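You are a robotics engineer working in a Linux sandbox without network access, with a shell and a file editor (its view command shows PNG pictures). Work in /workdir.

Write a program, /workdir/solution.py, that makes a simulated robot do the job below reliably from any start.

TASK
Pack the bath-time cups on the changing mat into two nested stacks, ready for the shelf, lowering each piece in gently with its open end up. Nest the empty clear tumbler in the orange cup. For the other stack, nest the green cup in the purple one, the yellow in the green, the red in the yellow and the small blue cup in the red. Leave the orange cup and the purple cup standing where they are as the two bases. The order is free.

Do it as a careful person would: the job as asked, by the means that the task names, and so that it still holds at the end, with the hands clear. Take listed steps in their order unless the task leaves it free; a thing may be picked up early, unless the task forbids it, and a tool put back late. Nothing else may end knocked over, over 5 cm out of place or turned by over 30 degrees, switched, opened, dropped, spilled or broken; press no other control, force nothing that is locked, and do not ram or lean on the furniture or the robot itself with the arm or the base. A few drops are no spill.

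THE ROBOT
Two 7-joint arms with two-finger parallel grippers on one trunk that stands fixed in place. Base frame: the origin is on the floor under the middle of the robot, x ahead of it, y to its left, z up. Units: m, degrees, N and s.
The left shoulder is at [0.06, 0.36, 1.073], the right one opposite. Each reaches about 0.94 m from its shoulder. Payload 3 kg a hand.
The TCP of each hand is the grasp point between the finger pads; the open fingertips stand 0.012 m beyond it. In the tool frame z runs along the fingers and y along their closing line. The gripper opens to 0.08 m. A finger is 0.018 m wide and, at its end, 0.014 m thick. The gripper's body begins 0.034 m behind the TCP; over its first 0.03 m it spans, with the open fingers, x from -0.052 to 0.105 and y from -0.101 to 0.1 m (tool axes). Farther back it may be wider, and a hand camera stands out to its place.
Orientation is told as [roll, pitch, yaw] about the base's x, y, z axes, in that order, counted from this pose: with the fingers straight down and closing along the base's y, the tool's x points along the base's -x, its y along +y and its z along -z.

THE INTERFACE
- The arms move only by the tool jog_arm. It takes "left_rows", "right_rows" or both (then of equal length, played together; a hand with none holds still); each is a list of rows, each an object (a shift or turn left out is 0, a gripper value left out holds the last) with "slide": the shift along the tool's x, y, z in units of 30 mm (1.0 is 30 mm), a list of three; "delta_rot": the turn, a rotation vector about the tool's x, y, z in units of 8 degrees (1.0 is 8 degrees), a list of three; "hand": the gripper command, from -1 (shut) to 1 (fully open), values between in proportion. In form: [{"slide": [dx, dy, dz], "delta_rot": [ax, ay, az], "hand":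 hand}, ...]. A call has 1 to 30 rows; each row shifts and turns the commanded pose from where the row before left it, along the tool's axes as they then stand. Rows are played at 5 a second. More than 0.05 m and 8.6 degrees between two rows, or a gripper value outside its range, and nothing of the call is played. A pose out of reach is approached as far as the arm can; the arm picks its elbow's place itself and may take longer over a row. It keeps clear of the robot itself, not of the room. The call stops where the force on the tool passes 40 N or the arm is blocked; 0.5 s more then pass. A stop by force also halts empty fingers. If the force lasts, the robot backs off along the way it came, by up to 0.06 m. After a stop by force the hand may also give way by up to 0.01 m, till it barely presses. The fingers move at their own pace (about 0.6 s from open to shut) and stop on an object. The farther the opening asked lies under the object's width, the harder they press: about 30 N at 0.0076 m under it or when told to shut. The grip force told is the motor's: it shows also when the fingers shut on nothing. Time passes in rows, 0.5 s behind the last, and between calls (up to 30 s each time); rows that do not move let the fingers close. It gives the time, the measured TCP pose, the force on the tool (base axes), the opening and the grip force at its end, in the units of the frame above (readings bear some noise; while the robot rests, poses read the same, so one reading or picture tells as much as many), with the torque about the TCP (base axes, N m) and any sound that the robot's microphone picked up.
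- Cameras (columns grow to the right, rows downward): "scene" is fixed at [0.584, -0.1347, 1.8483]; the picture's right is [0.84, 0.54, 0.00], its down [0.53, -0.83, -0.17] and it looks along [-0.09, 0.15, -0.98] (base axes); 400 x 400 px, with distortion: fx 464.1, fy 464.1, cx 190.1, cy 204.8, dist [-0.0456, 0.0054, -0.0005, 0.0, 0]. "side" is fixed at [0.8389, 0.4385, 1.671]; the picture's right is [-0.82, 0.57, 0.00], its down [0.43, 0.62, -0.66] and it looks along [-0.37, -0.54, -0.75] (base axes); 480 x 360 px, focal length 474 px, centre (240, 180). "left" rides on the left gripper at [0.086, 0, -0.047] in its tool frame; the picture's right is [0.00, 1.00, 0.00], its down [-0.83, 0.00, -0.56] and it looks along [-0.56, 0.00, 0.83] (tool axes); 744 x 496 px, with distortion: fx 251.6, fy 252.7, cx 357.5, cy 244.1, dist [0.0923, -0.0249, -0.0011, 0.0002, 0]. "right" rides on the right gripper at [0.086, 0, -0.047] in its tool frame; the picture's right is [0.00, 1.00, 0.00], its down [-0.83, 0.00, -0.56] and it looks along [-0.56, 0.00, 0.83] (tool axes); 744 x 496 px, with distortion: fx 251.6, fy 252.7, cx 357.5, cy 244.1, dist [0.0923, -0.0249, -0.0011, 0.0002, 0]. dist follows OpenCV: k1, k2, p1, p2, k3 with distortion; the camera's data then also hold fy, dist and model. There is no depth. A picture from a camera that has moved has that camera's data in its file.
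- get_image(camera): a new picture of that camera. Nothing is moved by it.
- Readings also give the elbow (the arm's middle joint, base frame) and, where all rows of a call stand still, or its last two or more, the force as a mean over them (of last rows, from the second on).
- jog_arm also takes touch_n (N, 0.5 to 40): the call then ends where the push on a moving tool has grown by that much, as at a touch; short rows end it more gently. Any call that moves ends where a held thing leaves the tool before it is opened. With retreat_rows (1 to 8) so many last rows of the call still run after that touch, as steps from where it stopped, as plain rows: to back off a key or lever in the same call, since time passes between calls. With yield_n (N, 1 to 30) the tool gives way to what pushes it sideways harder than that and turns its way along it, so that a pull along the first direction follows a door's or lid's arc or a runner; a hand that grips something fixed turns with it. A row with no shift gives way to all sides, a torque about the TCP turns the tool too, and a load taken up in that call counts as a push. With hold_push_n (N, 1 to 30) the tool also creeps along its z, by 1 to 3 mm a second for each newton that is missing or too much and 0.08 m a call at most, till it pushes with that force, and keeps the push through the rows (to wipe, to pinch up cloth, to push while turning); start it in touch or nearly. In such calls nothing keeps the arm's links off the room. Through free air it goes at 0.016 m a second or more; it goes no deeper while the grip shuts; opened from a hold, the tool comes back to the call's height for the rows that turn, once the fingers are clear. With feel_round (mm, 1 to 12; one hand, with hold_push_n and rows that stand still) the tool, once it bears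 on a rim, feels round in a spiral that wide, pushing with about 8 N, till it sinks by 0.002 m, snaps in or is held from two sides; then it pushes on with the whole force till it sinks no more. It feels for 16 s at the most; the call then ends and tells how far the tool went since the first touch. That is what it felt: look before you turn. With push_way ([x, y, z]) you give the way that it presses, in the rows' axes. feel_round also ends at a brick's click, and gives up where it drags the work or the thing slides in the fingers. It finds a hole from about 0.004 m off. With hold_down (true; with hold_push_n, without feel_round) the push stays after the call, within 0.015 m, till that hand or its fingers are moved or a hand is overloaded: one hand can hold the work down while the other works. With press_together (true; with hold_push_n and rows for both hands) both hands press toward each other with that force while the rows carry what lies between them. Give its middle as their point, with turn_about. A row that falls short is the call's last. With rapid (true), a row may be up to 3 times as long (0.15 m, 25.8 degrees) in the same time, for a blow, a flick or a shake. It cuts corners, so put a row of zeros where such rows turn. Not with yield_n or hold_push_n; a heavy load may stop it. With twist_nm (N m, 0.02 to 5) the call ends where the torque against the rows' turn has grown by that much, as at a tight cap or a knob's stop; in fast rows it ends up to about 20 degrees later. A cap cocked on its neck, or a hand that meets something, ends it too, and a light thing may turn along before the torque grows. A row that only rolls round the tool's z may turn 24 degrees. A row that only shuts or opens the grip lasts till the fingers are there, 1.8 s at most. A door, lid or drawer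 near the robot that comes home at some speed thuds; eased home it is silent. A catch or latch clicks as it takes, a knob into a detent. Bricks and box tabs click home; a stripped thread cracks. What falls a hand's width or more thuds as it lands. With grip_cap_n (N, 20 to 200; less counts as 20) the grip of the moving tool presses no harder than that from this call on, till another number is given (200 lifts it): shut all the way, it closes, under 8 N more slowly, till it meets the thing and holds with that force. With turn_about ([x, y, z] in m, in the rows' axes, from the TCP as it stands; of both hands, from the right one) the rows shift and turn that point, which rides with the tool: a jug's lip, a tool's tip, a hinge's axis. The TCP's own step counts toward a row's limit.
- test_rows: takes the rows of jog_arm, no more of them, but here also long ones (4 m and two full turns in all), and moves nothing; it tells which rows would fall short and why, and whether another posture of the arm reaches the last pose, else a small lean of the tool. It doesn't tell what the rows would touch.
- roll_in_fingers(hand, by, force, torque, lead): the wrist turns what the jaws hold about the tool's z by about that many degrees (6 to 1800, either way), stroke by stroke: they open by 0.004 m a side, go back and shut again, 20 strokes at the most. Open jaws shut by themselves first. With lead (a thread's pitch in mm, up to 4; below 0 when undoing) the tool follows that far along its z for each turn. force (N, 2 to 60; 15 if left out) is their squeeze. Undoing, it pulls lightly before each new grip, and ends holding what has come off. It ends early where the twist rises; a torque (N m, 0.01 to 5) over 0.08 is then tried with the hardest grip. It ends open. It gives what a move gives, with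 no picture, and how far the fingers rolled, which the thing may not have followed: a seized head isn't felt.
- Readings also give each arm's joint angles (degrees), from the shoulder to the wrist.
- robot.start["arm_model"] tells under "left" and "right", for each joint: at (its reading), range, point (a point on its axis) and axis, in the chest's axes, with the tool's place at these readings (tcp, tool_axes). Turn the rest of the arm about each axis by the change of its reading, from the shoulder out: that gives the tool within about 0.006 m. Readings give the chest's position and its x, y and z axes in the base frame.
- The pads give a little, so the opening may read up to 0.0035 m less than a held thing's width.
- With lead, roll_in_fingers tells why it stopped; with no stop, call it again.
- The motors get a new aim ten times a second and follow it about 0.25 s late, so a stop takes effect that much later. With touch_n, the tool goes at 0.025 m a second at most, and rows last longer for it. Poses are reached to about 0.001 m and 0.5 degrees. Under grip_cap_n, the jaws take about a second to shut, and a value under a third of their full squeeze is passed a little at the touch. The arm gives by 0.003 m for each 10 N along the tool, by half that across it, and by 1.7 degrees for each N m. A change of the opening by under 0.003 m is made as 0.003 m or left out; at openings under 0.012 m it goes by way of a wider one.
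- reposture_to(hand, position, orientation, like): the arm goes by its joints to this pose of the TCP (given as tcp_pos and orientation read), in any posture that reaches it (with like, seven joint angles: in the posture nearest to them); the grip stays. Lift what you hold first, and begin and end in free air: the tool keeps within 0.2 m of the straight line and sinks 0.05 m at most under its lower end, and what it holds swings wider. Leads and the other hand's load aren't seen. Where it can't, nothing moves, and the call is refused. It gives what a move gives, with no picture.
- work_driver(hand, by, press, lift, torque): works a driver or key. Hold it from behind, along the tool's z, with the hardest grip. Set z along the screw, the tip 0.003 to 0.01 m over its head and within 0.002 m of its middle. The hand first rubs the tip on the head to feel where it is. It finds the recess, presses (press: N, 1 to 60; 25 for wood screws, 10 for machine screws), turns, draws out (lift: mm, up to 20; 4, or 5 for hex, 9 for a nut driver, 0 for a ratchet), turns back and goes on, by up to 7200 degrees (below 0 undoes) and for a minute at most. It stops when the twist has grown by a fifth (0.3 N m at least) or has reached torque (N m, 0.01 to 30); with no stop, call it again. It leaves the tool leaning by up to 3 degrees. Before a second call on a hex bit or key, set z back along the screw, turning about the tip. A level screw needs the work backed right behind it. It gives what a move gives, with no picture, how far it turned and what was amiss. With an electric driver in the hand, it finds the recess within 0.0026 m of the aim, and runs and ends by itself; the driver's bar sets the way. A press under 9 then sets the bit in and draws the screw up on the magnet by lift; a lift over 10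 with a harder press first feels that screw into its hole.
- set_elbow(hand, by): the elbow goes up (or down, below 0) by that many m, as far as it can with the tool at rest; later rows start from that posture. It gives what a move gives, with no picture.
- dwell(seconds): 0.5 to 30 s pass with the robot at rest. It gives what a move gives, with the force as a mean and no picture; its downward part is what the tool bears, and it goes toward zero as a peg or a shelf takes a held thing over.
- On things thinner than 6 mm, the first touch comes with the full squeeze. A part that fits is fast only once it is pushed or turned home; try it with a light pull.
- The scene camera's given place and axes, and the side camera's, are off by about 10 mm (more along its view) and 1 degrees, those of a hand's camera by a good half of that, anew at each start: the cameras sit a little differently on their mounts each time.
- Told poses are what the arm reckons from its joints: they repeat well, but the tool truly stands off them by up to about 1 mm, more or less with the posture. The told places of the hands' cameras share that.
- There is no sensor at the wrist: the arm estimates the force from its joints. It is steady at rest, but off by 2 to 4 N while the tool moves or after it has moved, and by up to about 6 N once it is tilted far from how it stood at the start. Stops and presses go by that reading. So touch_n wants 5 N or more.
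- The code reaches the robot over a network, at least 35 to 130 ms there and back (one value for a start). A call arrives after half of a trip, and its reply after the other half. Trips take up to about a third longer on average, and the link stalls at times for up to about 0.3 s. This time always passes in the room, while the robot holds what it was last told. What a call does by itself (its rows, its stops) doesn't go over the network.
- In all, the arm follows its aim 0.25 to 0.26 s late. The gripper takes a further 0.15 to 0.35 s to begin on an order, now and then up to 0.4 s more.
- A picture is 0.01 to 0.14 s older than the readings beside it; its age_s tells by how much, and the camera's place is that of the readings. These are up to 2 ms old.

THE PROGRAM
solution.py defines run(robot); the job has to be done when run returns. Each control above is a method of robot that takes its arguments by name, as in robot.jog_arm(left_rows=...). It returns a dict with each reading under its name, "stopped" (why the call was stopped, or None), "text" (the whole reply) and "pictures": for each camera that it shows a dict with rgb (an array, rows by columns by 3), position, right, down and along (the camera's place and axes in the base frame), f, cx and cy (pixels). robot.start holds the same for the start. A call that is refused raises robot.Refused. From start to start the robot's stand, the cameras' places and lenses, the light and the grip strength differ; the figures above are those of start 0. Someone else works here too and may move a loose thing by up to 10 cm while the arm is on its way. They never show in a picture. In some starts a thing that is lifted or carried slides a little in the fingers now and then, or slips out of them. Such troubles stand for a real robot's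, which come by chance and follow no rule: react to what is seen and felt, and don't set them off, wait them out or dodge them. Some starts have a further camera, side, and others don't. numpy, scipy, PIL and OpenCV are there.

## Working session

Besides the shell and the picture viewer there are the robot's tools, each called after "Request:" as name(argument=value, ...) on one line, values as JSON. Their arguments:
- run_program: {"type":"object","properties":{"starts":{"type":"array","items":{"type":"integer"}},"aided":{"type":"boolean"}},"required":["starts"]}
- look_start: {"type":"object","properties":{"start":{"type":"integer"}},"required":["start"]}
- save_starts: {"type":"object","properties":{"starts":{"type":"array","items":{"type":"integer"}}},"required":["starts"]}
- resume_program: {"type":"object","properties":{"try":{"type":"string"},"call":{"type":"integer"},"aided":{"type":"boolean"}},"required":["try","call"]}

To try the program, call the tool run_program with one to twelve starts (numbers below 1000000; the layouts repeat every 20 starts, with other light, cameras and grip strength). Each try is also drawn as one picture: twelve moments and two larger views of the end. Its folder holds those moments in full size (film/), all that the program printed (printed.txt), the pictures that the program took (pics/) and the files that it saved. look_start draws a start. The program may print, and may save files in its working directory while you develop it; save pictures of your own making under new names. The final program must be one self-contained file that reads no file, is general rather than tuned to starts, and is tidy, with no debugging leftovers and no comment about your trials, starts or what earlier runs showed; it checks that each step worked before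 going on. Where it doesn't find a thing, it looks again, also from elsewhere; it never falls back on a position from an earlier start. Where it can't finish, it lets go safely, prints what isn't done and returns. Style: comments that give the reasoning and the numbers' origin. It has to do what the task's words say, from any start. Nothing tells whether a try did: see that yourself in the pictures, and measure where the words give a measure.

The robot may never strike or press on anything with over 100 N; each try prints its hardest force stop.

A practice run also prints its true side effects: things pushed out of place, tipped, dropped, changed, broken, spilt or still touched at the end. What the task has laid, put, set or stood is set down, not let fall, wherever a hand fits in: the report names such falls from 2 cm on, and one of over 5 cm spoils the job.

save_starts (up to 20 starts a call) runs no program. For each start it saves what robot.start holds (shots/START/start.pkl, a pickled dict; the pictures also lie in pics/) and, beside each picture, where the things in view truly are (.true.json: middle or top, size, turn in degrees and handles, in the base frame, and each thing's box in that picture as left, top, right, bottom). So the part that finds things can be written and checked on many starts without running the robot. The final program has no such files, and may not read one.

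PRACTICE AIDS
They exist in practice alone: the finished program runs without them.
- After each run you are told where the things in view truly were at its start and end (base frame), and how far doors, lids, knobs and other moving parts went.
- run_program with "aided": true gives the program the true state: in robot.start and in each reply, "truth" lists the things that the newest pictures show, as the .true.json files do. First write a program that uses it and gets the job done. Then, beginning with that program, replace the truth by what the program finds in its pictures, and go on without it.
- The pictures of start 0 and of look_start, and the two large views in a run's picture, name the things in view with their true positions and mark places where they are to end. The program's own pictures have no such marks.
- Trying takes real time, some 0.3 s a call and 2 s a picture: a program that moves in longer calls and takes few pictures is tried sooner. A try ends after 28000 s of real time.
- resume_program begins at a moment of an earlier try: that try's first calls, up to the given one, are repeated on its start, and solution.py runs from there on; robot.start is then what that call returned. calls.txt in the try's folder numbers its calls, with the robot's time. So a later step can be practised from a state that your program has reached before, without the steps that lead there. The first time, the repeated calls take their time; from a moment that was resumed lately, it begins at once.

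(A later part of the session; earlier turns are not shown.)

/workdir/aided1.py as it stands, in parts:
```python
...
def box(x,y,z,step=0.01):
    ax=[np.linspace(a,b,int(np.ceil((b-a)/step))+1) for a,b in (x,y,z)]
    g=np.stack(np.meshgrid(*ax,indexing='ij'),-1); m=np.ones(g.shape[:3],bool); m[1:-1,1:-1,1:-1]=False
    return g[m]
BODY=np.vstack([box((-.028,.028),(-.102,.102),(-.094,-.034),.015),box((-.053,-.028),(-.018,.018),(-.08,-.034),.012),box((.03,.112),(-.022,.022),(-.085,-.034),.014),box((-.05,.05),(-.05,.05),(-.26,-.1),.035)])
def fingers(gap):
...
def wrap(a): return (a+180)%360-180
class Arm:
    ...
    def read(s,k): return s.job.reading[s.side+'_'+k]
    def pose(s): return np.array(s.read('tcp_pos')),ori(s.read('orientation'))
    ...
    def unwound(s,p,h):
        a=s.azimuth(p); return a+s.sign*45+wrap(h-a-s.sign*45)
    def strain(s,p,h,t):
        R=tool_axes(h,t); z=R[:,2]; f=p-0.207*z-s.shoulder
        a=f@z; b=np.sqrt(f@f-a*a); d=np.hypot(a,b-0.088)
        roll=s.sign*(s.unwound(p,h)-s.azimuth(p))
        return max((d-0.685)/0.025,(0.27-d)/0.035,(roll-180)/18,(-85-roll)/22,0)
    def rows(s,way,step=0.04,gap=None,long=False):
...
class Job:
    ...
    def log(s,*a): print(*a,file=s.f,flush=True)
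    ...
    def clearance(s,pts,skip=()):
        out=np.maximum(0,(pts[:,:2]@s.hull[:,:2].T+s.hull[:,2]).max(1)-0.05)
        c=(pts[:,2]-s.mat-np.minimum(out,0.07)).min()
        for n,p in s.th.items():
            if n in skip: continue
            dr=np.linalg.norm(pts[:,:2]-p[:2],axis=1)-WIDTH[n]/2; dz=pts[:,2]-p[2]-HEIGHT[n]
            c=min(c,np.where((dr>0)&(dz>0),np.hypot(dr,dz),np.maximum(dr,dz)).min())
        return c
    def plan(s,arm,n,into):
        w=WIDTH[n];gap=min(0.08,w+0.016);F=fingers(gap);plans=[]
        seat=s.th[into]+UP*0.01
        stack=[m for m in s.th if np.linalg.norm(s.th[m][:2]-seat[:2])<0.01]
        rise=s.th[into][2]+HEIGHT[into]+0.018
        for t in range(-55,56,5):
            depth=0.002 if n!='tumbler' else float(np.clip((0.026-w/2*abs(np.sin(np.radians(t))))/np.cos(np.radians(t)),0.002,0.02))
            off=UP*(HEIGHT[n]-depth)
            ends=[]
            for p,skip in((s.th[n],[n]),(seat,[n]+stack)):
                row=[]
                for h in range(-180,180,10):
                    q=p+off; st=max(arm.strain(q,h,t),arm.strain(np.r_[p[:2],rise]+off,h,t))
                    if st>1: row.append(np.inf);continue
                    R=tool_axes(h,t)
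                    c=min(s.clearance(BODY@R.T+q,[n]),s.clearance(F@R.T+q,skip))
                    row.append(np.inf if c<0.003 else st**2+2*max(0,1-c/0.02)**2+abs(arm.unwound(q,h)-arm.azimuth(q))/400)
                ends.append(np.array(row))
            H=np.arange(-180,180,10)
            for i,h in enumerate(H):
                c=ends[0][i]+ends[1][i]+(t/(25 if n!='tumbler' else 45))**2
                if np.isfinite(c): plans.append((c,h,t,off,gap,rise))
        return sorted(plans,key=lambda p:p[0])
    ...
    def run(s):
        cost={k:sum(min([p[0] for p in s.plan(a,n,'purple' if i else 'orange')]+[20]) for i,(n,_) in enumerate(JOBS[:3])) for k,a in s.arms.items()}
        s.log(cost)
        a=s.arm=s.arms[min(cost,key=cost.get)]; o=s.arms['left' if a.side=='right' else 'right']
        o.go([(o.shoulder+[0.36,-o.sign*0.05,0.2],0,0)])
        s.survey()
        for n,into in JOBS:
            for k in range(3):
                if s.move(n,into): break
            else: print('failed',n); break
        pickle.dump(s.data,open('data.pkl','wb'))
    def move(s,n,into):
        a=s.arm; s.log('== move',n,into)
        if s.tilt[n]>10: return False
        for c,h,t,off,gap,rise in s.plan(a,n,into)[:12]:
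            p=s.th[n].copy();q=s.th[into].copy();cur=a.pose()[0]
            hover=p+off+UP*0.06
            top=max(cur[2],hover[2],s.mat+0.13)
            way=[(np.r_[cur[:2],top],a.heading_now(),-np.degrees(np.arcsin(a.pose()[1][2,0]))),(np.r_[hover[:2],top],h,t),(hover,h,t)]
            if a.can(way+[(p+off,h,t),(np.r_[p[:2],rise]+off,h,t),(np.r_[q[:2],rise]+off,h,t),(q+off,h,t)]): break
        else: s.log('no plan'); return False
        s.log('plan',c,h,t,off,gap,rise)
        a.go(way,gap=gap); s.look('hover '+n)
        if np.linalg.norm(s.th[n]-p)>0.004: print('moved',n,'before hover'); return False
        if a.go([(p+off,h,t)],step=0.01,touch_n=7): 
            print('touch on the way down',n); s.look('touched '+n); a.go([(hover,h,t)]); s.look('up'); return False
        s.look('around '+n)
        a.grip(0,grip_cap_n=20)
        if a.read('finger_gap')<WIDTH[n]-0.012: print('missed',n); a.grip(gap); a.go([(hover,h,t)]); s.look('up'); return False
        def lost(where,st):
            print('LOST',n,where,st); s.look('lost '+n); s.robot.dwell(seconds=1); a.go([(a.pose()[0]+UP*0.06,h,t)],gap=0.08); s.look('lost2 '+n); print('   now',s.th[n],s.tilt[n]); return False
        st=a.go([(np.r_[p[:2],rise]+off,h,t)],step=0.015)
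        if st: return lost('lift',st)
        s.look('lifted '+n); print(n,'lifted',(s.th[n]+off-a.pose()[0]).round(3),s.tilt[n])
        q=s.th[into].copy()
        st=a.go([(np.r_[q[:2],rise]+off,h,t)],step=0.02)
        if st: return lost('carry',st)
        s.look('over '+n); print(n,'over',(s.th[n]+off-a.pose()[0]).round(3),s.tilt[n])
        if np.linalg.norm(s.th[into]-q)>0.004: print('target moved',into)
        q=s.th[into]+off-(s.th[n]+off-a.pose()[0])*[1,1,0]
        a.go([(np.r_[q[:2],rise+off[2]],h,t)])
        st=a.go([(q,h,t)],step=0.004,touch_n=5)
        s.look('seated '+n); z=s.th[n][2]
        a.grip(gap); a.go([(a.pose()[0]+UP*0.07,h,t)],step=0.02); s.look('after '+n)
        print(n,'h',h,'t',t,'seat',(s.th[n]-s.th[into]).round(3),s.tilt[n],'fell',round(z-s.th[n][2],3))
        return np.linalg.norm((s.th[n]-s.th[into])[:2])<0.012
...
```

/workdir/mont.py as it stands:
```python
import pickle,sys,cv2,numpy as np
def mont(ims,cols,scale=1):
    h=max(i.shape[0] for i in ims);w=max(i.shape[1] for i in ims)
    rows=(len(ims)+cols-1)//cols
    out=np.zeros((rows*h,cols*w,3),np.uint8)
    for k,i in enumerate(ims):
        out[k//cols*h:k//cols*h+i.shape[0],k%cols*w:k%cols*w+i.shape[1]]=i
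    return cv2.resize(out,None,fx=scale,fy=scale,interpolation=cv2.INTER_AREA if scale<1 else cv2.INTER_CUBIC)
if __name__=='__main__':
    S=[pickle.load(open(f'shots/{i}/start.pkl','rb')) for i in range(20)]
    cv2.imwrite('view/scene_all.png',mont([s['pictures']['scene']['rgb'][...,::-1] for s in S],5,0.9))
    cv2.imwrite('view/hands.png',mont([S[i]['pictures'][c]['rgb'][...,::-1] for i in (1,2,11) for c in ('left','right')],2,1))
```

View /workdir/runs/004_start11/film.png

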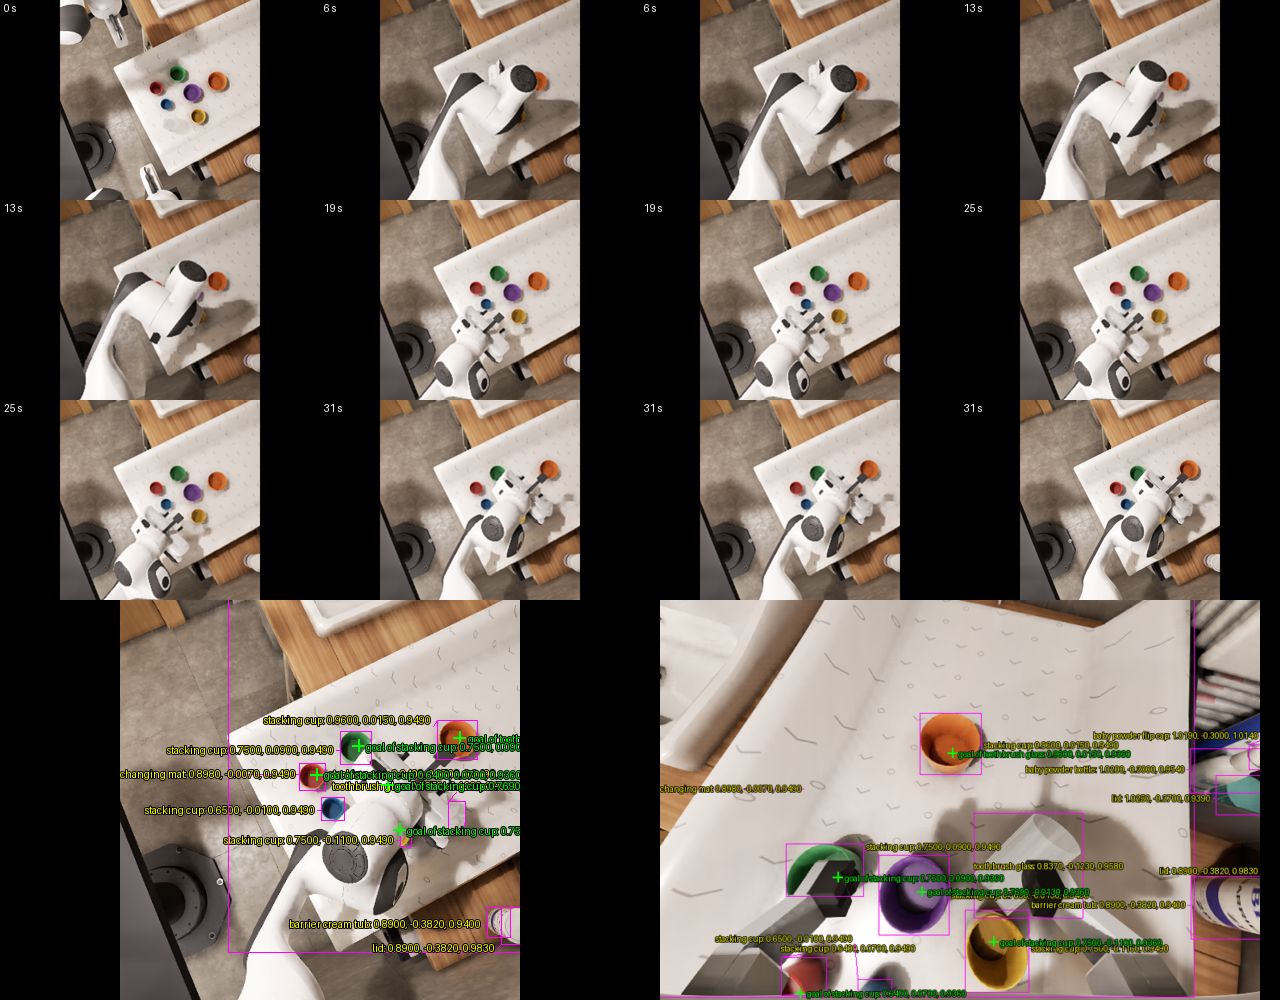

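```bash
cd /workdir; grep "leant" runs/004_start11/log.txt | cut -c200-; ls runs/004_start11/film; python3 - <<'E'
import pickle,numpy as np
from scipy.spatial.transform import Rotation as Rot
s=pickle.load(open('shots/11/start.pkl','rb'))
m=s['arm_model']['right']
def fk(q):
    P=np.array(m['point']+[m['tcp']]);A=np.array(m['axis'])
    for i in range(7):
        R=Rot.from_rotvec(A[i]*np.radians(q[i]-m['at'][i])).as_matrix()
        P[i+1:]=(P[i+1:]-P[i])@R.T+P[i];A[i+1:]=A[i+1:]@R.T
    return P+[0,0,1.073]
for q in ([4.4, 32.3, 19.7, 90.9, -45.7, 10.7, -142.1],[11.0, 10.7, 6.5, 119.2, -110.4, -0.9, -72.0]): print(fk(q).round(3))
E
```

```text
manded pose is now the measured one ['the right forearm leant on something, up to 29 N', 'stops so far: 1']
 pose is now the measured one ['the right forearm leant on something, up to 25 N', 'stops so far: 2']
00_0s.png
01_6s.png
02_6s.png
03_13s.png
04_13s.png
05_19s.png
06_19s.png
07_25s.png
08_25s.png
09_31s.png
10_31s.png
11_31s.png
[[ 0.06  -0.36   1.073]
 [ 0.06  -0.36   1.073]
 [ 0.228 -0.347  1.34 ]
 [ 0.292 -0.314  1.299]
 [ 0.628 -0.158  1.169]
 [ 0.628 -0.158  1.169]
 [ 0.729 -0.064  1.154]
 [ 0.801 -0.038  1.09 ]]
[[ 0.06  -0.36   1.073]
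 [ 0.06  -0.36   1.073]
 [ 0.118 -0.349  1.383]
 [ 0.195 -0.324  1.368]
 [ 0.526 -0.217  1.186]
 [ 0.526 -0.217  1.186]
 [ 0.558 -0.116  1.096]
 [ 0.63  -0.091  1.031]]
```

```bash
cd /workdir; python3 -c "
import pickle,cv2
from mont import mont
L=pickle.load(open('runs/004_start11/data.pkl','rb'))
print([l['tag'] for l in L])
s=pickle.load(open('shots/11/start.pkl','rb'))
ims=[cv2.imread('runs/004_start11/film/09_31s.png'),s['pictures']['side']['rgb'][...,::-1]]+[L[i]['pic']['rgb'][...,::-1] for i in (0,2,4,7)]
print([i.shape for i in ims], s['pictures']['side']['position'])
cv2.imwrite('view/a.png',mont(ims,2))
"
```

```text
['survey', 'survey', 'survey', 'survey', 'hover tumbler', 'around tumbler', 'lifted tumbler', 'lost tumbler', 'lost2 tumbler']
[(400, 640, 3), (360, 480, 3), (496, 744, 3), (496, 744, 3), (496, 744, 3), (496, 744, 3)] [1.1711 0.2868 1.6057]
```

View /workdir/view/a.png

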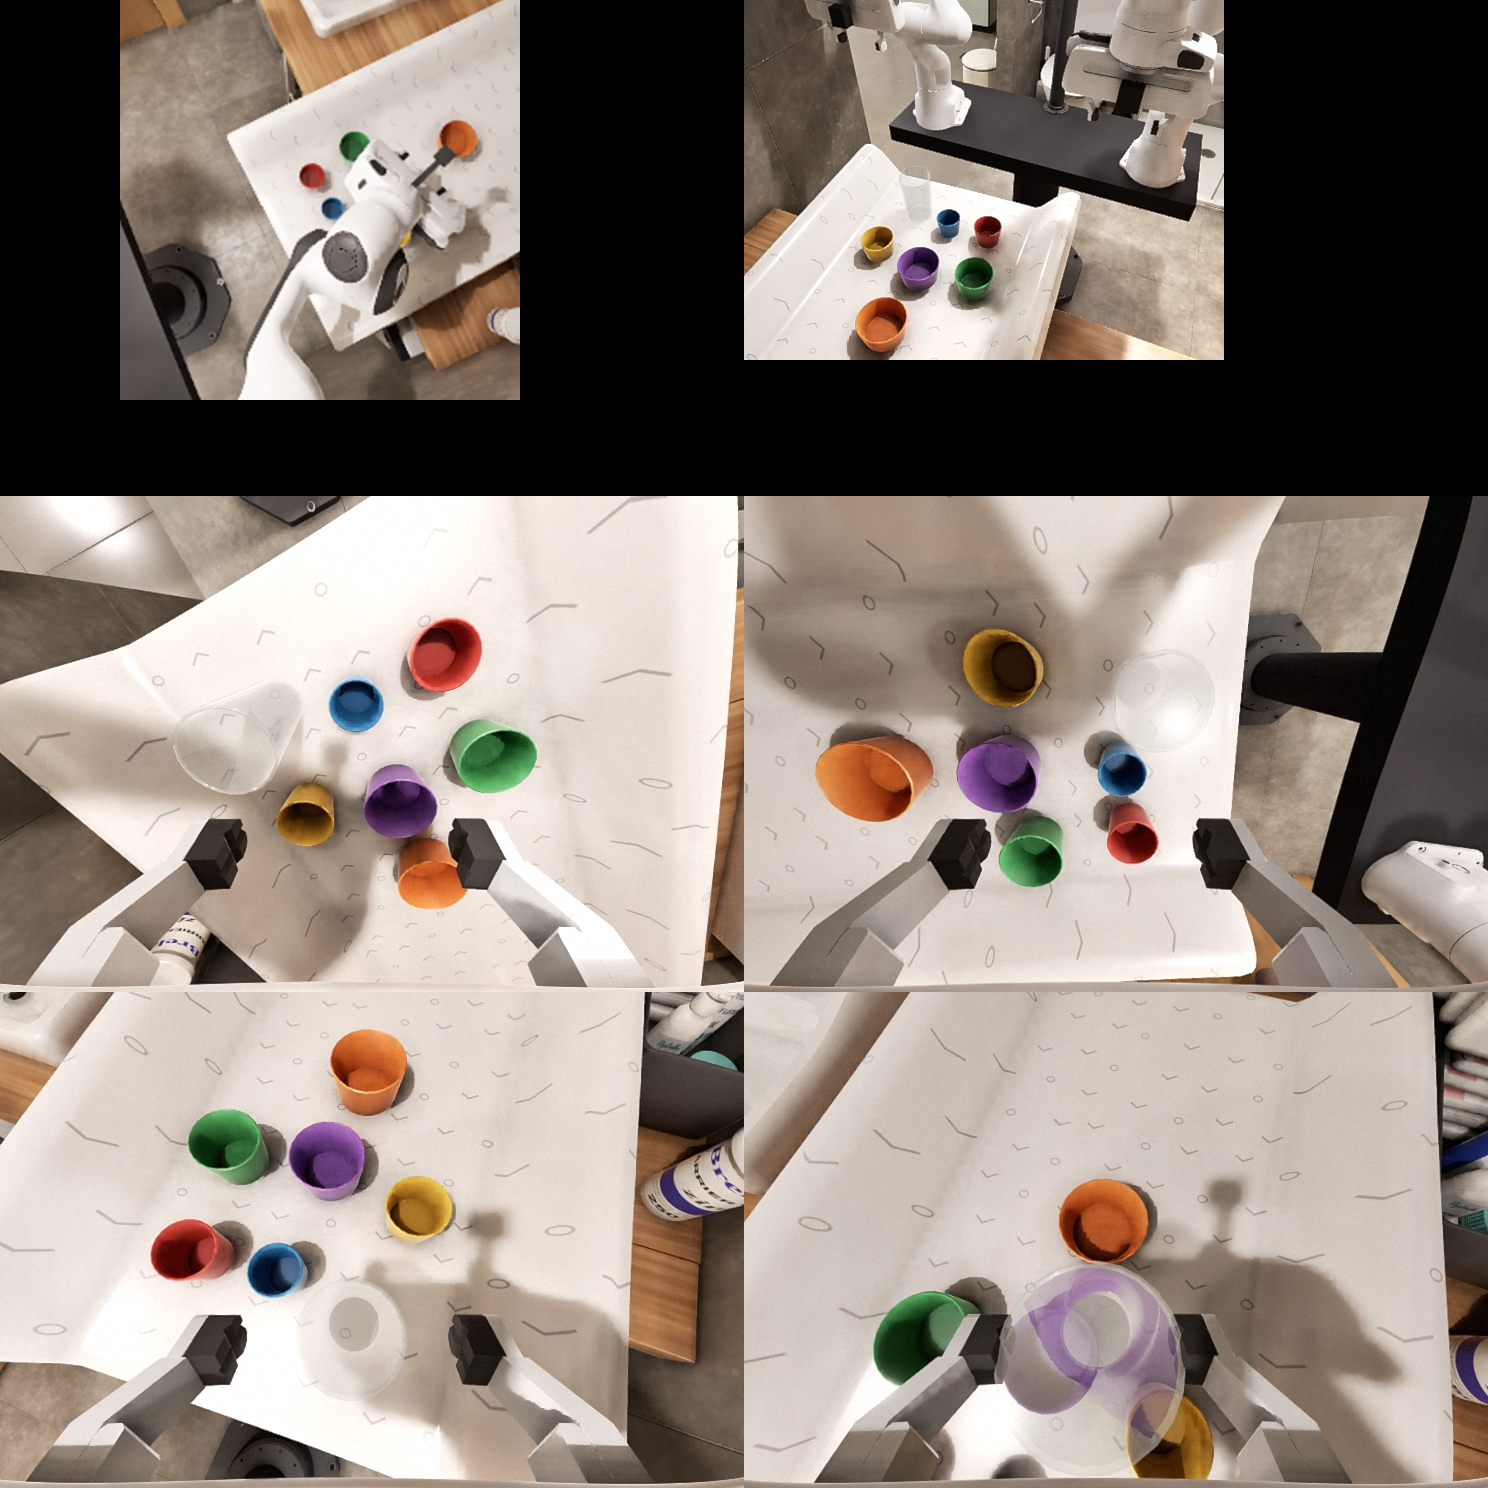

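```bash
cd /workdir; python3 - <<'E'
s=open('aided1.py').read()
s=s.replace("box((.03,.112),(-.022,.022),(-.085,-.034),.014)","box((.075,.105),(-.016,.016),(-.075,-.04),.012),box((.03,.075),(-.008,.008),(-.09,-.06),.016)")
s=s.replace("return a+s.sign*45+wrap(h-a-s.sign*45)","return a+wrap(h-a)")
s=s.replace("(roll-180)/18,(-85-roll)/22","(abs(roll)-85)/22")
s=s.replace("""        out=np.maximum(0,(pts[:,:2]@s.hull[:,:2].T+s.hull[:,2]).max(1)-0.05)
        c=(pts[:,2]-s.mat-np.minimum(out,0.07)).min()""","""        out=np.maximum(0,(pts[:,:2]@s.hull[:,:2].T+s.hull[:,2]).max(1)-0.05)
        c=min(max(0.005,(pts[:,2]-s.mat-np.minimum(out*0.7,0.07)).min()),pts[:,2].min()-s.mat)""")
s=s.replace("""                c=ends[0][i]+ends[1][i]+(t/(25 if n!='tumbler' else 45))**2
                if np.isfinite(c): plans.append((c,h,t,off,gap,rise))""","""                cs=ends[0][i]+ends[1]+(t/(25 if n!='tumbler' else 45))**2+abs(wrap(H-h)-(20 if TEST and n in('green','red') else 0))/(10 if TEST else 150); j=cs.argmin()
                if np.isfinite(cs[j]): plans.append((cs[j],h,H[j],t,off,gap,rise))""")
s=s.replace("for c,h,t,off,gap,rise in","for c,h,h2,t,off,gap,rise in")
s=s.replace("(np.r_[q[:2],rise]+off,h,t),(q+off,h,t)]","(np.r_[q[:2],rise]+off,h2,t),(q+off,h2,t)]")
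s=s.replace("""        q=s.th[into].copy()
        st=""","""        q=s.th[into].copy(); h=h2
        st=""")
s=s.replace("s.log('plan',c,h,t,off,gap,rise)","s.log('plan',c,h,h2,t,off,gap,rise)")
s=s.replace("print(n,'lifted',(s.th[n]+off-a.pose()[0]).round(3),s.tilt[n])","chk('lifted')").replace("print(n,'over',(s.th[n]+off-a.pose()[0]).round(3),s.tilt[n])","chk('over')")
s=s.replace("        def lost(","""        def chk(w):
            d=s.th[n]+off-a.pose()[0]
            if abs(d).max()>0.0022 or s.tilt[n]>2: print(n,w,d.round(3),s.tilt[n])
        def lost(""")
s=s.replace("print(n,'h',h,'t',t,'seat'","(print if TEST else s.log)(n,'h',h,'t',t,'seat'")
s=s.replace("for k in range(3):","for k in range(5):")
s=s.replace("UP=np","TEST=True\nUP=np")
open('aided1.py','w').write(s)
E
cp aided1.py solution.py
```

```text
(no output)
```

Request:
run_program(starts=[11], aided=true)

```text
start 11: the program ran to its end; ended at 117 s after 102 calls; force stops 0; side effects: none; picture: runs/005_start11/film.png
truly, at the start (base frame, m): toothbrush glass middle [0.63, -0.09, 0.982], turned -90.0 degrees; stacking cup middle [0.89, -0.01, 0.949], turned -90.0 degrees; stacking cup middle [0.75, 0.09, 0.949], turned -90.0 degrees; stacking cup middle [0.77, -0.01, 0.949], turned -90.0 degrees; stacking cup middle [0.75, -0.11, 0.949], turned -90.0 degrees; stacking cup middle [0.64, 0.07, 0.949], turned -90.0 degrees; stacking cup middle [0.65, -0.01, 0.949], turned -90.0 degrees
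truly, at the end (base frame, m): toothbrush glass middle [0.89, -0.01, 0.986], turned -90.0 degrees; stacking cup middle [0.89, -0.01, 0.949], turned -90.0 degrees; stacking cup middle [0.771, -0.011, 0.959], turned -70.0 degrees; stacking cup middle [0.771, -0.011, 0.949], turned -91.0 degrees; stacking cup middle [0.771, -0.011, 0.968], turned -90.0 degrees; stacking cup middle [0.771, -0.011, 0.978], turned -70.0 degrees; stacking cup middle [0.771, -0.011, 0.988], turned -90.0 degrees; changing mat middle [0.898, -0.007, 0.949], turned -87.0 degrees; baby powder flip cap middle [1.019, -0.3, 1.014], turned to -0.0 degrees (shut 0.0, open 150.0); lid middle [0.89, -0.382, 0.983], turned -90.0 degrees; baby powder bottle middle [1.02, -0.3, 0.954], turned -90.0 degrees; barrier cream tub middle [0.89, -0.382, 0.94], turned -90.0 degrees; cold water stop valve handle middle [1.001, -0.377, 1.023], turned to 90.0 degrees (shut 0.0, open 90.0); washing machine start button middle [0.658, -0.328, 0.795], slid to -0.0 (shut 0.0, open 0.002)
truly, parts that move: washing machine start button slides from 0 (shut) to 2 (open) mm: -0 at the start, -0 to -0 on the way, -0 at the end; baby powder flip cap turns from 0 (shut) to 150 (open) degrees: -0 at the start, -0 to -0 on the way, -0 at the end; cold water stop valve handle turns from 0 (shut) to 90 (open) degrees: 90 at the start, 90 to 90 on the way, 90 at the end; baby lotion flip cap turns from 0 (shut) to 150 (open) degrees: -0 at the start, -0 to -0 on the way, -0 at the end
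tumbler h 30 t 50 seat [0.    0.    0.005] 0 fell 0.0
green lifted [-0.     0.001  0.003] 0
green h 50 t 15 seat [0.   0.   0.01] 0 fell 0.008
yellow h 30 t 10 seat [0.   0.   0.01] 0 fell 0.007
missed red
red h 30 t 20 seat [0.   0.   0.01] 1 fell 0.006
blue h 30 t 10 seat [0.   0.   0.01] 1 fell 0.006
```

```bash
cd /workdir; grep -A14 "== move red" runs/005_start11/log.txt | cut -c1-170 | head -16; sed -i 's/^TEST=True/TEST=False/' aided1.py; cp aided1.py solution.py
```

```text
== move red yellow
plan 0.6973958973544291 -30 -10 10 [0.    0.    0.038] 0.07100000000000001 1.007
  jog 71.0 [0.641, 0.0704, 1.0283] [-0.1, -10.1, -30.1] gap 0.0725 0.0 F [1.5, 1.0, -0.8] q [55.8, 33.4, -22.6, 81.2, 3.2, 63.6, 65.9] None []
 look hover red
  jog 74.2 [0.6401, 0.07, 0.9668] [-0.1, -10.1, -30.1] gap 0.0725 0.3 F [2.3, 0.0, -0.5] q [56.8, 36.8, -23.4, 85.4, 5.2, 56.5, 65.5] None []
 look around red
     truth red [0.732 0.104 0.929] tilt 0 yaw -91.0 rel tcp [0.0919 0.034  0.0022]
  jog 78.1 [0.6401, 0.0698, 0.9666] [-0.1, -10.1, -30.1] gap 0.0 0.0 F [2.0, 0.0, -0.5] q [56.8, 36.8, -23.4, 85.5, 5.2, 56.5, 65.5] None []
  jog 79.5 [0.6401, 0.0698, 0.9666] [-0.1, -10.1, -30.1] gap 0.0716 0.0 F [2.3, 0.1, -0.5] q [56.8, 36.8, -23.4, 85.5, 5.2, 56.5, 65.5] None []
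  jog 80.4 [0.6396, 0.0697, 1.0268] [0.4, -10.0, -30.2] gap 0.0716 0.1 F [1.7, 1.9, -1.6] q [56.8, 33.1, -23.7, 82.2, 4.1, 62.7, 65.4] None []
 look up
== move red yellow
plan 1.1395238679277508 10 30 20 [0.    0.    0.038] 0.07100000000000001 1.007
  jog 83.0 [0.7324, 0.1047, 1.0267] [0.0, -19.8, 10.5] gap 0.0716 0.1 F [1.4, 1.4, -0.8] q [45.5, 45.2, -14.8, 64.6, 2.4, 53.3, 25.0] None []
 look hover red
  jog 86.0 [0.7311, 0.1045, 0.9674] [0.1, -19.8, 9.9] gap 0.0716 0.1 F [2.3, 0.7, -0.1] q [45.6, 47.8, -14.4, 68.8, 2.3, 46.5, 26.3] None []
```

Request:
run_program(starts=[1,2,3,4,5,7,14,17], aided=true)

```text
start 1: the program ran to its end; ended at 104 s after 93 calls; force stops 0; side effects: none; picture: runs/006_start1/film.png
truly, at the start (base frame, m): toothbrush glass middle [0.28, -0.49, 0.982], turned -90.0 degrees; stacking cup middle [0.54, -0.41, 0.949], turned -90.0 degrees; stacking cup middle [0.4, -0.31, 0.949], turned -90.0 degrees; stacking cup middle [0.42, -0.41, 0.949], turned -90.0 degrees; stacking cup middle [0.4, -0.51, 0.949], turned -90.0 degrees; stacking cup middle [0.29, -0.33, 0.949], turned -90.0 degrees; stacking cup middle [0.3, -0.41, 0.949], turned -90.0 degrees; changing mat middle [0.548, -0.407, 0.949], turned -87.0 degrees; toothpaste dispenser tongue middle [0.892, -0.078, 1.206], slid to -0.0 (shut 0.0, open 0.016); toothpaste tube middle [0.905, -0.078, 1.333], turned -90.0 degrees; water heater stop valve handle middle [0.603, -0.776, 1.231], turned to 90.0 degrees (shut 0.0, open 90.0); basin tap lever middle [0.754, 0.258, 1.071], turned to -0.0 degrees (shut 0.0, open 22.0); face serum pump middle [0.881, 0.005, 1.083], slid to -0.0 (shut 0.0, open 0.014)
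truly, at the end (base frame, m): toothbrush glass middle [0.54, -0.41, 0.986], turned -90.0 degrees; stacking cup middle [0.54, -0.41, 0.949], turned -90.0 degrees; stacking cup middle [0.419, -0.411, 0.958], turned -85.0 degrees; stacking cup middle [0.418, -0.41, 0.949], turned -90.0 degrees; stacking cup middle [0.419, -0.411, 0.967], turned -89.0 degrees; stacking cup middle [0.419, -0.411, 0.977], turned -90.0 degrees; stacking cup middle [0.419, -0.411, 0.987], turned -90.0 degrees; changing mat middle [0.548, -0.407, 0.949], turned -87.0 degrees; patterned hand towel middle [0.53, 0.65, 1.201], its own corners [[0.404, 0.651, 1.012], [0.661, 0.637, 1.016], [0.655, 0.644, 1.045], [0.405, 0.656, 1.049]], 5% lying open; baby powder flip cap middle [0.669, -0.7, 1.014], turned to -0.0 degrees (shut 0.0, open 150.0); hand soap pump middle [0.758, 0.474, 1.063], slid to -0.0 (shut 0.0, open 0.014); lid middle [0.54, -0.782, 0.983], turned -90.0 degrees; baby powder bottle middle [0.67, -0.7, 0.954], turned -90.0 degrees; barrier cream tub middle [0.54, -0.782, 0.94], turned -90.0 degrees; basin tap lever middle [0.754, 0.258, 1.071], turned to -0.0 degrees (shut 0.0, open 22.0); basin tap heat collar middle [0.765, 0.258, 1.047], turned to 0.0 degrees (shut -45.0, open 45.0)
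truly, parts that move: toothpaste dispenser tongue slides from 0 (shut) to 16 (open) mm: -0 at the start, -0 to -0 on the way, -0 at the end; water heater stop valve handle turns from 0 (shut) to 90 (open) degrees: 90 at the start, 90 to 90 on the way, 90 at the end; basin tap lever turns from 0 (shut) to 22 (open) degrees: -0 at the start, -0 to -0 on the way, -0 at the end; face serum pump slides from 0 (shut) to 14 (open) mm: -0 at the start, -0 to -0 on the way, -0 at the end; hand soap pump slides from 0 (shut) to 14 (open) mm: -0 at the start, -0 to -0 on the way, -0 at the end; basin tap heat collar turns from -45 (shut) to 45 (open) degrees: 0 at the start, 0 to 0 on the way, 0 at the end; baby powder flip cap turns from 0 (shut) to 150 (open) degrees: -0 at the start, -0 to -0 on the way, -0 at the end; cold water stop valve handle turns from 0 (shut) to 90 (open) degrees: 90 at the start, 90 to 90 on the way, 90 at the end

start 2: the program ran to its end; ended at 101 s after 93 calls; force stops 0; side effects: none; picture: runs/006_start2/film.png
truly, at the start (base frame, m): toothbrush glass middle [0.58, -0.113, 0.982], turned -45.0 degrees; stacking cup middle [0.707, 0.127, 0.949], turned -45.0 degrees; stacking cup middle [0.537, 0.099, 0.949], turned -45.0 degrees; stacking cup middle [0.622, 0.042, 0.949], turned -45.0 degrees; stacking cup middle [0.679, -0.042, 0.949], turned -45.0 degrees; stacking cup middle [0.474, 0.007, 0.949], turned -45.0 degrees; stacking cup middle [0.537, -0.042, 0.949], turned -45.0 degrees; changing mat middle [0.711, 0.135, 0.949], turned -42.0 degrees; toothpaste dispenser tongue middle [0.721, 0.611, 1.206], slid to -0.0 (shut 0.0, open 0.016)
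truly, at the end (base frame, m): toothbrush glass middle [0.708, 0.128, 0.986], turned -45.0 degrees; stacking cup middle [0.707, 0.127, 0.949], turned -45.0 degrees; stacking cup middle [0.623, 0.043, 0.959], turned -46.0 degrees; stacking cup middle [0.623, 0.043, 0.949], turned -45.0 degrees; stacking cup middle [0.623, 0.043, 0.968], turned -36.0 degrees; stacking cup middle [0.623, 0.043, 0.977], turned -45.0 degrees; stacking cup middle [0.623, 0.043, 0.987], turned -44.0 degrees; changing mat middle [0.711, 0.135, 0.949], turned -42.0 degrees; wash corner light switch middle [0.629, -0.577, 1.12], turned to 7.0 degrees (shut -7.0, open 7.0); baby powder flip cap middle [1.004, 0.014, 1.014], turned to -0.0 degrees (shut 0.0, open 150.0); lid middle [0.97, -0.136, 0.983], turned -45.0 degrees; baby powder bottle middle [1.004, 0.014, 0.954], turned -45.0 degrees; barrier cream tub middle [0.97, -0.136, 0.94], turned -45.0 degrees; cold water stop valve handle middle [1.045, -0.053, 1.023], turned to 90.0 degrees (shut 0.0, open 90.0)
truly, parts that move: toothpaste dispenser tongue slides from 0 (shut) to 16 (open) mm: -0 at the start, -0 to -0 on the way, -0 at the end; wash corner light switch turns from -7 (shut) to 7 (open) degrees: 7 at the start, 7 to 7 on the way, 7 at the end; baby powder flip cap turns from 0 (shut) to 150 (open) degrees: -0 at the start, -0 to -0 on the way, -0 at the end; cold water stop valve handle turns from 0 (shut) to 90 (open) degrees: 90 at the start, 90 to 90 on the way, 90 at the end; baby lotion flip cap turns from 0 (shut) to 150 (open) degrees: -0 at the start, -0 to -0 on the way, -0 at the end

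start 3: the program ran to its end; ended at 105 s after 93 calls; force stops 0; side effects: none; picture: runs/006_start3/film.png
truly, at the start (base frame, m): toothbrush glass middle [0.615, -0.148, 0.982], turned -45.0 degrees; stacking cup middle [0.742, 0.092, 0.949], turned -45.0 degrees; stacking cup middle [0.573, 0.064, 0.949], turned -45.0 degrees; stacking cup middle [0.658, 0.007, 0.949], turned -45.0 degrees; stacking cup middle [0.714, -0.078, 0.949], turned -45.0 degrees; stacking cup middle [0.509, -0.028, 0.949], turned -45.0 degrees; stacking cup middle [0.573, -0.078, 0.949], turned -45.0 degrees; changing mat middle [0.746, 0.1, 0.949], turned -42.0 degrees; toothpaste tube middle [0.766, 0.585, 1.333], turned -45.0 degrees; face serum bottle middle [0.691, 0.627, 1.015], turned -25.0 degrees; hair dryer middle [0.867, 0.553, 1.406], turned -45.0 degrees; wash corner light switch middle [0.664, -0.613, 1.12], turned to 7.0 degrees (shut -7.0, open 7.0)
truly, at the end (base frame, m): toothbrush glass middle [0.742, 0.093, 0.986], turned -44.0 degrees; stacking cup middle [0.742, 0.092, 0.949], turned -45.0 degrees; stacking cup middle [0.658, 0.009, 0.959], turned -44.0 degrees; stacking cup middle [0.658, 0.009, 0.949], turned -45.0 degrees; stacking cup middle [0.658, 0.009, 0.968], turned -45.0 degrees; stacking cup middle [0.658, 0.009, 0.978], turned -36.0 degrees; stacking cup middle [0.658, 0.009, 0.988], turned -41.0 degrees; changing mat middle [0.746, 0.1, 0.949], turned -42.0 degrees; baby powder flip cap middle [1.039, -0.022, 1.014], turned to -0.0 degrees (shut 0.0, open 150.0); lid middle [1.006, -0.171, 0.983], turned -45.0 degrees; baby powder bottle middle [1.039, -0.021, 0.954], turned -45.0 degrees; barrier cream tub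 middle [1.006, -0.171, 0.94], turned -45.0 degrees; cold water stop valve handle middle [1.08, -0.089, 1.023], turned to 90.0 degrees (shut 0.0, open 90.0)
truly, parts that move: wash corner light switch turns from -7 (shut) to 7 (open) degrees: 7 at the start, 7 to 7 on the way, 7 at the end; baby powder flip cap turns from 0 (shut) to 150 (open) degrees: -0 at the start, -0 to -0 on the way, -0 at the end; cold water stop valve handle turns from 0 (shut) to 90 (open) degrees: 90 at the start, 90 to 90 on the way, 90 at the end; baby lotion flip cap turns from 0 (shut) to 150 (open) degrees: -0 at the start, -0 to -0 on the way, -0 at the end
red over [0.001 0.001 0.002] 3

start 4: the program ran to its end; ended at 107 s after 99 calls; force stops 0; side effects: none; picture: runs/006_start4/film.png
truly, at the start (base frame, m): toothbrush glass middle [0.28, -0.49, 0.982], turned -90.0 degrees; stacking cup middle [0.54, -0.41, 0.949], turned -90.0 degrees; stacking cup middle [0.4, -0.31, 0.949], turned -90.0 degrees; stacking cup middle [0.42, -0.41, 0.949], turned -90.0 degrees; stacking cup middle [0.4, -0.51, 0.949], turned -90.0 degrees; stacking cup middle [0.29, -0.33, 0.949], turned -90.0 degrees; stacking cup middle [0.3, -0.41, 0.949], turned -90.0 degrees; changing mat middle [0.548, -0.407, 0.949], turned -87.0 degrees
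truly, at the end (base frame, m): toothbrush glass middle [0.54, -0.41, 0.986], turned -90.0 degrees; stacking cup middle [0.54, -0.41, 0.949], turned -90.0 degrees; stacking cup middle [0.42, -0.41, 0.959], turned -90.0 degrees; stacking cup middle [0.42, -0.41, 0.949], turned -90.0 degrees; stacking cup middle [0.42, -0.41, 0.968], turned -88.0 degrees; stacking cup middle [0.421, -0.41, 0.978], turned -90.0 degrees; stacking cup middle [0.42, -0.41, 0.988], turned -90.0 degrees; changing mat middle [0.548, -0.407, 0.949], turned -87.0 degrees; patterned hand towel middle [0.53, 0.65, 1.201], its own corners [[0.404, 0.651, 1.012], [0.661, 0.637, 1.016], [0.655, 0.644, 1.045], [0.405, 0.656, 1.049]], 5% lying open; baby powder flip cap middle [0.669, -0.7, 1.014], turned to -0.0 degrees (shut 0.0, open 150.0); lid middle [0.54, -0.782, 0.983], turned -90.0 degrees; hand soap pump middle [0.758, 0.474, 1.063], slid to -0.0 (shut 0.0, open 0.014); baby powder bottle middle [0.67, -0.7, 0.954], turned -90.0 degrees; barrier cream tub middle [0.54, -0.782, 0.94], turned -90.0 degrees; basin tap lever middle [0.754, 0.258, 1.071], turned to -0.0 degrees (shut 0.0, open 22.0); cold water stop valve handle middle [0.651, -0.776, 1.023], turned to 90.0 degrees (shut 0.0, open 90.0)
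truly, parts that move: hand soap pump slides from 0 (shut) to 14 (open) mm: -0 at the start, -0 to -0 on the way, -0 at the end; basin tap lever turns from 0 (shut) to 22 (open) degrees: -0 at the start, -0 to -0 on the way, -0 at the end; basin tap heat collar turns from -45 (shut) to 45 (open) degrees: 0 at the start, 0 to 0 on the way, 0 at the end; baby powder flip cap turns from 0 (shut) to 150 (open) degrees: -0 at the start, -0 to -0 on the way, -0 at the end; washing machine start button slides from 0 (shut) to 2 (open) mm: -0 at the start, -0 to -0 on the way, -0 at the end; cold water stop valve handle turns from 0 (shut) to 90 (open) degrees: 90 at the start, 90 to 90 on the way, 90 at the end; baby lotion flip cap turns from 0 (shut) to 150 (open) degrees: -0 at the start, -0 to -0 on the way, -0 at the end
moved yellow before hover
moved yellow before hover

start 5: the program ran to its end; ended at 107 s after 93 calls; force stops 0; side effects: none; picture: runs/006_start5/film.png
truly, at the start (base frame, m): toothbrush glass middle [0.58, -0.113, 0.982], turned -45.0 degrees; stacking cup middle [0.707, 0.128, 0.949], turned -45.0 degrees; stacking cup middle [0.537, 0.099, 0.949], turned -45.0 degrees; stacking cup middle [0.622, 0.043, 0.949], turned -45.0 degrees; stacking cup middle [0.679, -0.042, 0.949], turned -45.0 degrees; stacking cup middle [0.474, 0.007, 0.949], turned -45.0 degrees; stacking cup middle [0.537, -0.042, 0.949], turned -45.0 degrees; changing mat middle [0.711, 0.135, 0.949], turned -42.0 degrees
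truly, at the end (base frame, m): toothbrush glass middle [0.706, 0.127, 0.986], turned -45.0 degrees; stacking cup middle [0.707, 0.128, 0.949], turned -45.0 degrees; stacking cup middle [0.623, 0.042, 0.958], turned -46.0 degrees; stacking cup middle [0.623, 0.042, 0.949], turned -46.0 degrees; stacking cup middle [0.623, 0.042, 0.967], turned -37.0 degrees; stacking cup middle [0.623, 0.042, 0.977], turned -45.0 degrees; stacking cup middle [0.623, 0.042, 0.987], turned -42.0 degrees; changing mat middle [0.711, 0.135, 0.949], turned -42.0 degrees; wash corner light switch middle [0.629, -0.577, 1.12], turned to 7.0 degrees (shut -7.0, open 7.0); baby powder flip cap middle [1.004, 0.014, 1.014], turned to -0.0 degrees (shut 0.0, open 150.0); lid middle [0.97, -0.135, 0.983], turned -45.0 degrees; baby powder bottle middle [1.004, 0.015, 0.954], turned -45.0 degrees; barrier cream tub middle [0.97, -0.135, 0.94], turned -45.0 degrees; water heater stop valve handle middle [1.011, -0.087, 1.231], turned to 90.0 degrees (shut 0.0, open 90.0); cold water stop valve handle middle [1.045, -0.053, 1.023], turned to 90.0 degrees (shut 0.0, open 90.0)
truly, parts that move: baby powder flip cap turns from 0 (shut) to 150 (open) degrees: -0 at the start, -0 to -0 on the way, -0 at the end; wash corner light switch turns from -7 (shut) to 7 (open) degrees: 7 at the start, 7 to 7 on the way, 7 at the end; cold water stop valve handle turns from 0 (shut) to 90 (open) degrees: 90 at the start, 90 to 90 on the way, 90 at the end; baby lotion flip cap turns from 0 (shut) to 150 (open) degrees: -0 at the start, -0 to -0 on the way, -0 at the end; water heater stop valve handle turns from 0 (shut) to 90 (open) degrees: 90 at the start, 90 to 90 on the way, 90 at the end

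start 7: the program ran to its end; ended at 90 s after 88 calls; force stops 0; side effects: none; picture: runs/006_start7/film.png
truly, at the start (base frame, m): toothbrush glass middle [0.28, -0.49, 0.982], turned -90.0 degrees; stacking cup middle [0.54, -0.41, 0.949], turned -90.0 degrees; stacking cup middle [0.4, -0.31, 0.949], turned -90.0 degrees; stacking cup middle [0.42, -0.41, 0.949], turned -90.0 degrees; stacking cup middle [0.4, -0.51, 0.949], turned -90.0 degrees; stacking cup middle [0.29, -0.33, 0.949], turned -90.0 degrees; stacking cup middle [0.3, -0.41, 0.949], turned -90.0 degrees; changing mat middle [0.548, -0.407, 0.949], turned -87.0 degrees; lid middle [0.54, -0.782, 0.983], turned -90.0 degrees; face serum pump middle [0.881, 0.004, 1.083], slid to -0.0 (shut 0.0, open 0.014); baby powder flip cap middle [0.669, -0.7, 1.014], turned to -0.0 degrees (shut 0.0, open 150.0); barrier cream tub middle [0.54, -0.782, 0.94], turned -90.0 degrees; face serum bottle middle [0.882, 0.005, 1.015], turned -70.0 degrees; basin tap lever middle [0.754, 0.258, 1.071], turned to -0.0 degrees (shut 0.0, open 22.0); baby powder bottle middle [0.67, -0.7, 0.954], turned -90.0 degrees; basin tap heat collar middle [0.765, 0.258, 1.047], turned to 0.0 degrees (shut -45.0, open 45.0)
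truly, at the end (base frame, m): toothbrush glass middle [0.538, -0.411, 0.986], turned -94.0 degrees; stacking cup middle [0.54, -0.41, 0.949], turned -90.0 degrees; stacking cup middle [0.421, -0.411, 0.959], turned -90.0 degrees; stacking cup middle [0.421, -0.411, 0.949], turned -90.0 degrees; stacking cup middle [0.42, -0.411, 0.969], turned -79.0 degrees; stacking cup middle [0.23, -0.308, 0.949], turned -91.0 degrees; stacking cup middle [0.3, -0.41, 0.949], turned -90.0 degrees; changing mat middle [0.548, -0.407, 0.949], turned -87.0 degrees; basin tap lever middle [0.754, 0.258, 1.071], turned to -0.0 degrees (shut 0.0, open 22.0); basin tap heat collar middle [0.765, 0.258, 1.047], turned to 0.0 degrees (shut -45.0, open 45.0)
truly, parts that move: face serum pump slides from 0 (shut) to 14 (open) mm: -0 at the start, -0 to -0 on the way, -0 at the end; baby powder flip cap turns from 0 (shut) to 150 (open) degrees: -0 at the start, -0 to -0 on the way, -0 at the end; basin tap lever turns from 0 (shut) to 22 (open) degrees: -0 at the start, -0 to -0 on the way, -0 at the end; basin tap heat collar turns from -45 (shut) to 45 (open) degrees: 0 at the start, 0 to 0 on the way, 0 at the end; cold water stop valve handle turns from 0 (shut) to 90 (open) degrees: 90 at the start, 90 to 90 on the way, 90 at the end
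yellow lifted [ 0.    -0.    -0.006] 1
yellow over [ 0.     0.001 -0.005] 1
moved red before hover
moved red before hover
touch on the way down red
touch on the way down red
touch on the way down red
failed red

start 14: the program ran to its end; ended at 107 s after 93 calls; force stops 0; side effects: none; picture: runs/006_start14/film.png
truly, at the start (base frame, m): toothbrush glass middle [0.63, -0.09, 0.982], turned -90.0 degrees; stacking cup middle [0.89, -0.01, 0.949], turned -90.0 degrees; stacking cup middle [0.75, 0.09, 0.949], turned -90.0 degrees; stacking cup middle [0.77, -0.01, 0.949], turned -90.0 degrees; stacking cup middle [0.75, -0.11, 0.949], turned -90.0 degrees; stacking cup middle [0.64, 0.07, 0.949], turned -90.0 degrees; stacking cup middle [0.65, -0.01, 0.949], turned -90.0 degrees; lid middle [0.89, -0.382, 0.983], turned -90.0 degrees; washing machine start button middle [0.658, -0.328, 0.795], slid to -0.0 (shut 0.0, open 0.002); barrier cream tub middle [0.89, -0.382, 0.94], turned -90.0 degrees
truly, at the end (base frame, m): toothbrush glass middle [0.891, -0.009, 0.986], turned -90.0 degrees; stacking cup middle [0.89, -0.01, 0.949], turned -90.0 degrees; stacking cup middle [0.772, -0.014, 0.959], turned -90.0 degrees; stacking cup middle [0.772, -0.014, 0.949], turned -90.0 degrees; stacking cup middle [0.772, -0.014, 0.968], turned -90.0 degrees; stacking cup middle [0.773, -0.014, 0.978], turned -101.0 degrees; stacking cup middle [0.773, -0.014, 0.988], turned -84.0 degrees; changing mat middle [0.898, -0.007, 0.949], turned -87.0 degrees; baby powder flip cap middle [1.019, -0.3, 1.014], turned to -0.0 degrees (shut 0.0, open 150.0); lid middle [0.89, -0.382, 0.983], turned -90.0 degrees; baby powder bottle middle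 [1.02, -0.3, 0.954], turned -90.0 degrees; barrier cream tub middle [0.89, -0.382, 0.94], turned -90.0 degrees; cold water stop valve handle middle [1.001, -0.377, 1.023], turned to 90.0 degrees (shut 0.0, open 90.0); washing machine start button middle [0.658, -0.328, 0.795], slid to -0.0 (shut 0.0, open 0.002)
truly, parts that move: washing machine start button slides from 0 (shut) to 2 (open) mm: -0 at the start, -0 to -0 on the way, -0 at the end; baby powder flip cap turns from 0 (shut) to 150 (open) degrees: -0 at the start, -0 to -0 on the way, -0 at the end; cold water stop valve handle turns from 0 (shut) to 90 (open) degrees: 90 at the start, 90 to 90 on the way, 90 at the end; baby lotion flip cap turns from 0 (shut) to 150 (open) degrees: -0 at the start, -0 to -0 on the way, -0 at the end

start 17: the program ran to its end; ended at 107 s after 93 calls; force stops 0; side effects: none; picture: runs/006_start17/film.png
truly, at the start (base frame, m): toothbrush glass middle [0.63, -0.09, 0.982], turned -90.0 degrees; stacking cup middle [0.89, -0.01, 0.949], turned -90.0 degrees; stacking cup middle [0.75, 0.09, 0.949], turned -90.0 degrees; stacking cup middle [0.77, -0.01, 0.949], turned -90.0 degrees; stacking cup middle [0.75, -0.11, 0.949], turned -90.0 degrees; stacking cup middle [0.64, 0.07, 0.949], turned -90.0 degrees; stacking cup middle [0.65, -0.01, 0.949], turned -90.0 degrees; washing machine start button middle [0.658, -0.328, 0.795], slid to -0.0 (shut 0.0, open 0.002); lid middle [0.89, -0.382, 0.983], turned -90.0 degrees; water heater stop valve handle middle [0.953, -0.377, 1.231], turned to 90.0 degrees (shut 0.0, open 90.0)
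truly, at the end (base frame, m): toothbrush glass middle [0.89, -0.011, 0.986], turned -90.0 degrees; stacking cup middle [0.89, -0.01, 0.949], turned -90.0 degrees; stacking cup middle [0.771, -0.011, 0.959], turned -91.0 degrees; stacking cup middle [0.771, -0.011, 0.949], turned -90.0 degrees; stacking cup middle [0.771, -0.011, 0.968], turned -90.0 degrees; stacking cup middle [0.771, -0.011, 0.978], turned -90.0 degrees; stacking cup middle [0.771, -0.011, 0.988], turned -90.0 degrees; changing mat middle [0.898, -0.007, 0.949], turned -87.0 degrees; baby powder flip cap middle [1.019, -0.3, 1.014], turned to -0.0 degrees (shut 0.0, open 150.0); lid middle [0.89, -0.382, 0.983], turned -90.0 degrees; baby powder bottle middle [1.02, -0.3, 0.954], turned -90.0 degrees; barrier cream tub middle [0.89, -0.382, 0.94], turned -90.0 degrees; water heater stop valve handle middle [0.953, -0.377, 1.231], turned to 90.0 degrees (shut 0.0, open 90.0); cold water stop valve handle middle [1.001, -0.377, 1.023], turned to 90.0 degrees (shut 0.0, open 90.0); washing machine start button middle [0.658, -0.328, 0.795], slid to -0.0 (shut 0.0, open 0.002)
truly, parts that move: washing machine start button slides from 0 (shut) to 2 (open) mm: -0 at the start, -0 to -0 on the way, -0 at the end; water heater stop valve handle turns from 0 (shut) to 90 (open) degrees: 90 at the start, 90 to 90 on the way, 90 at the end; baby powder flip cap turns from 0 (shut) to 150 (open) degrees: -0 at the start, -0 to -0 on the way, -0 at the end; cold water stop valve handle turns from 0 (shut) to 90 (open) degrees: 90 at the start, 90 to 90 on the way, 90 at the end; baby lotion flip cap turns from 0 (shut) to 150 (open) degrees: -0 at the start, -0 to -0 on the way, -0 at the end
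```

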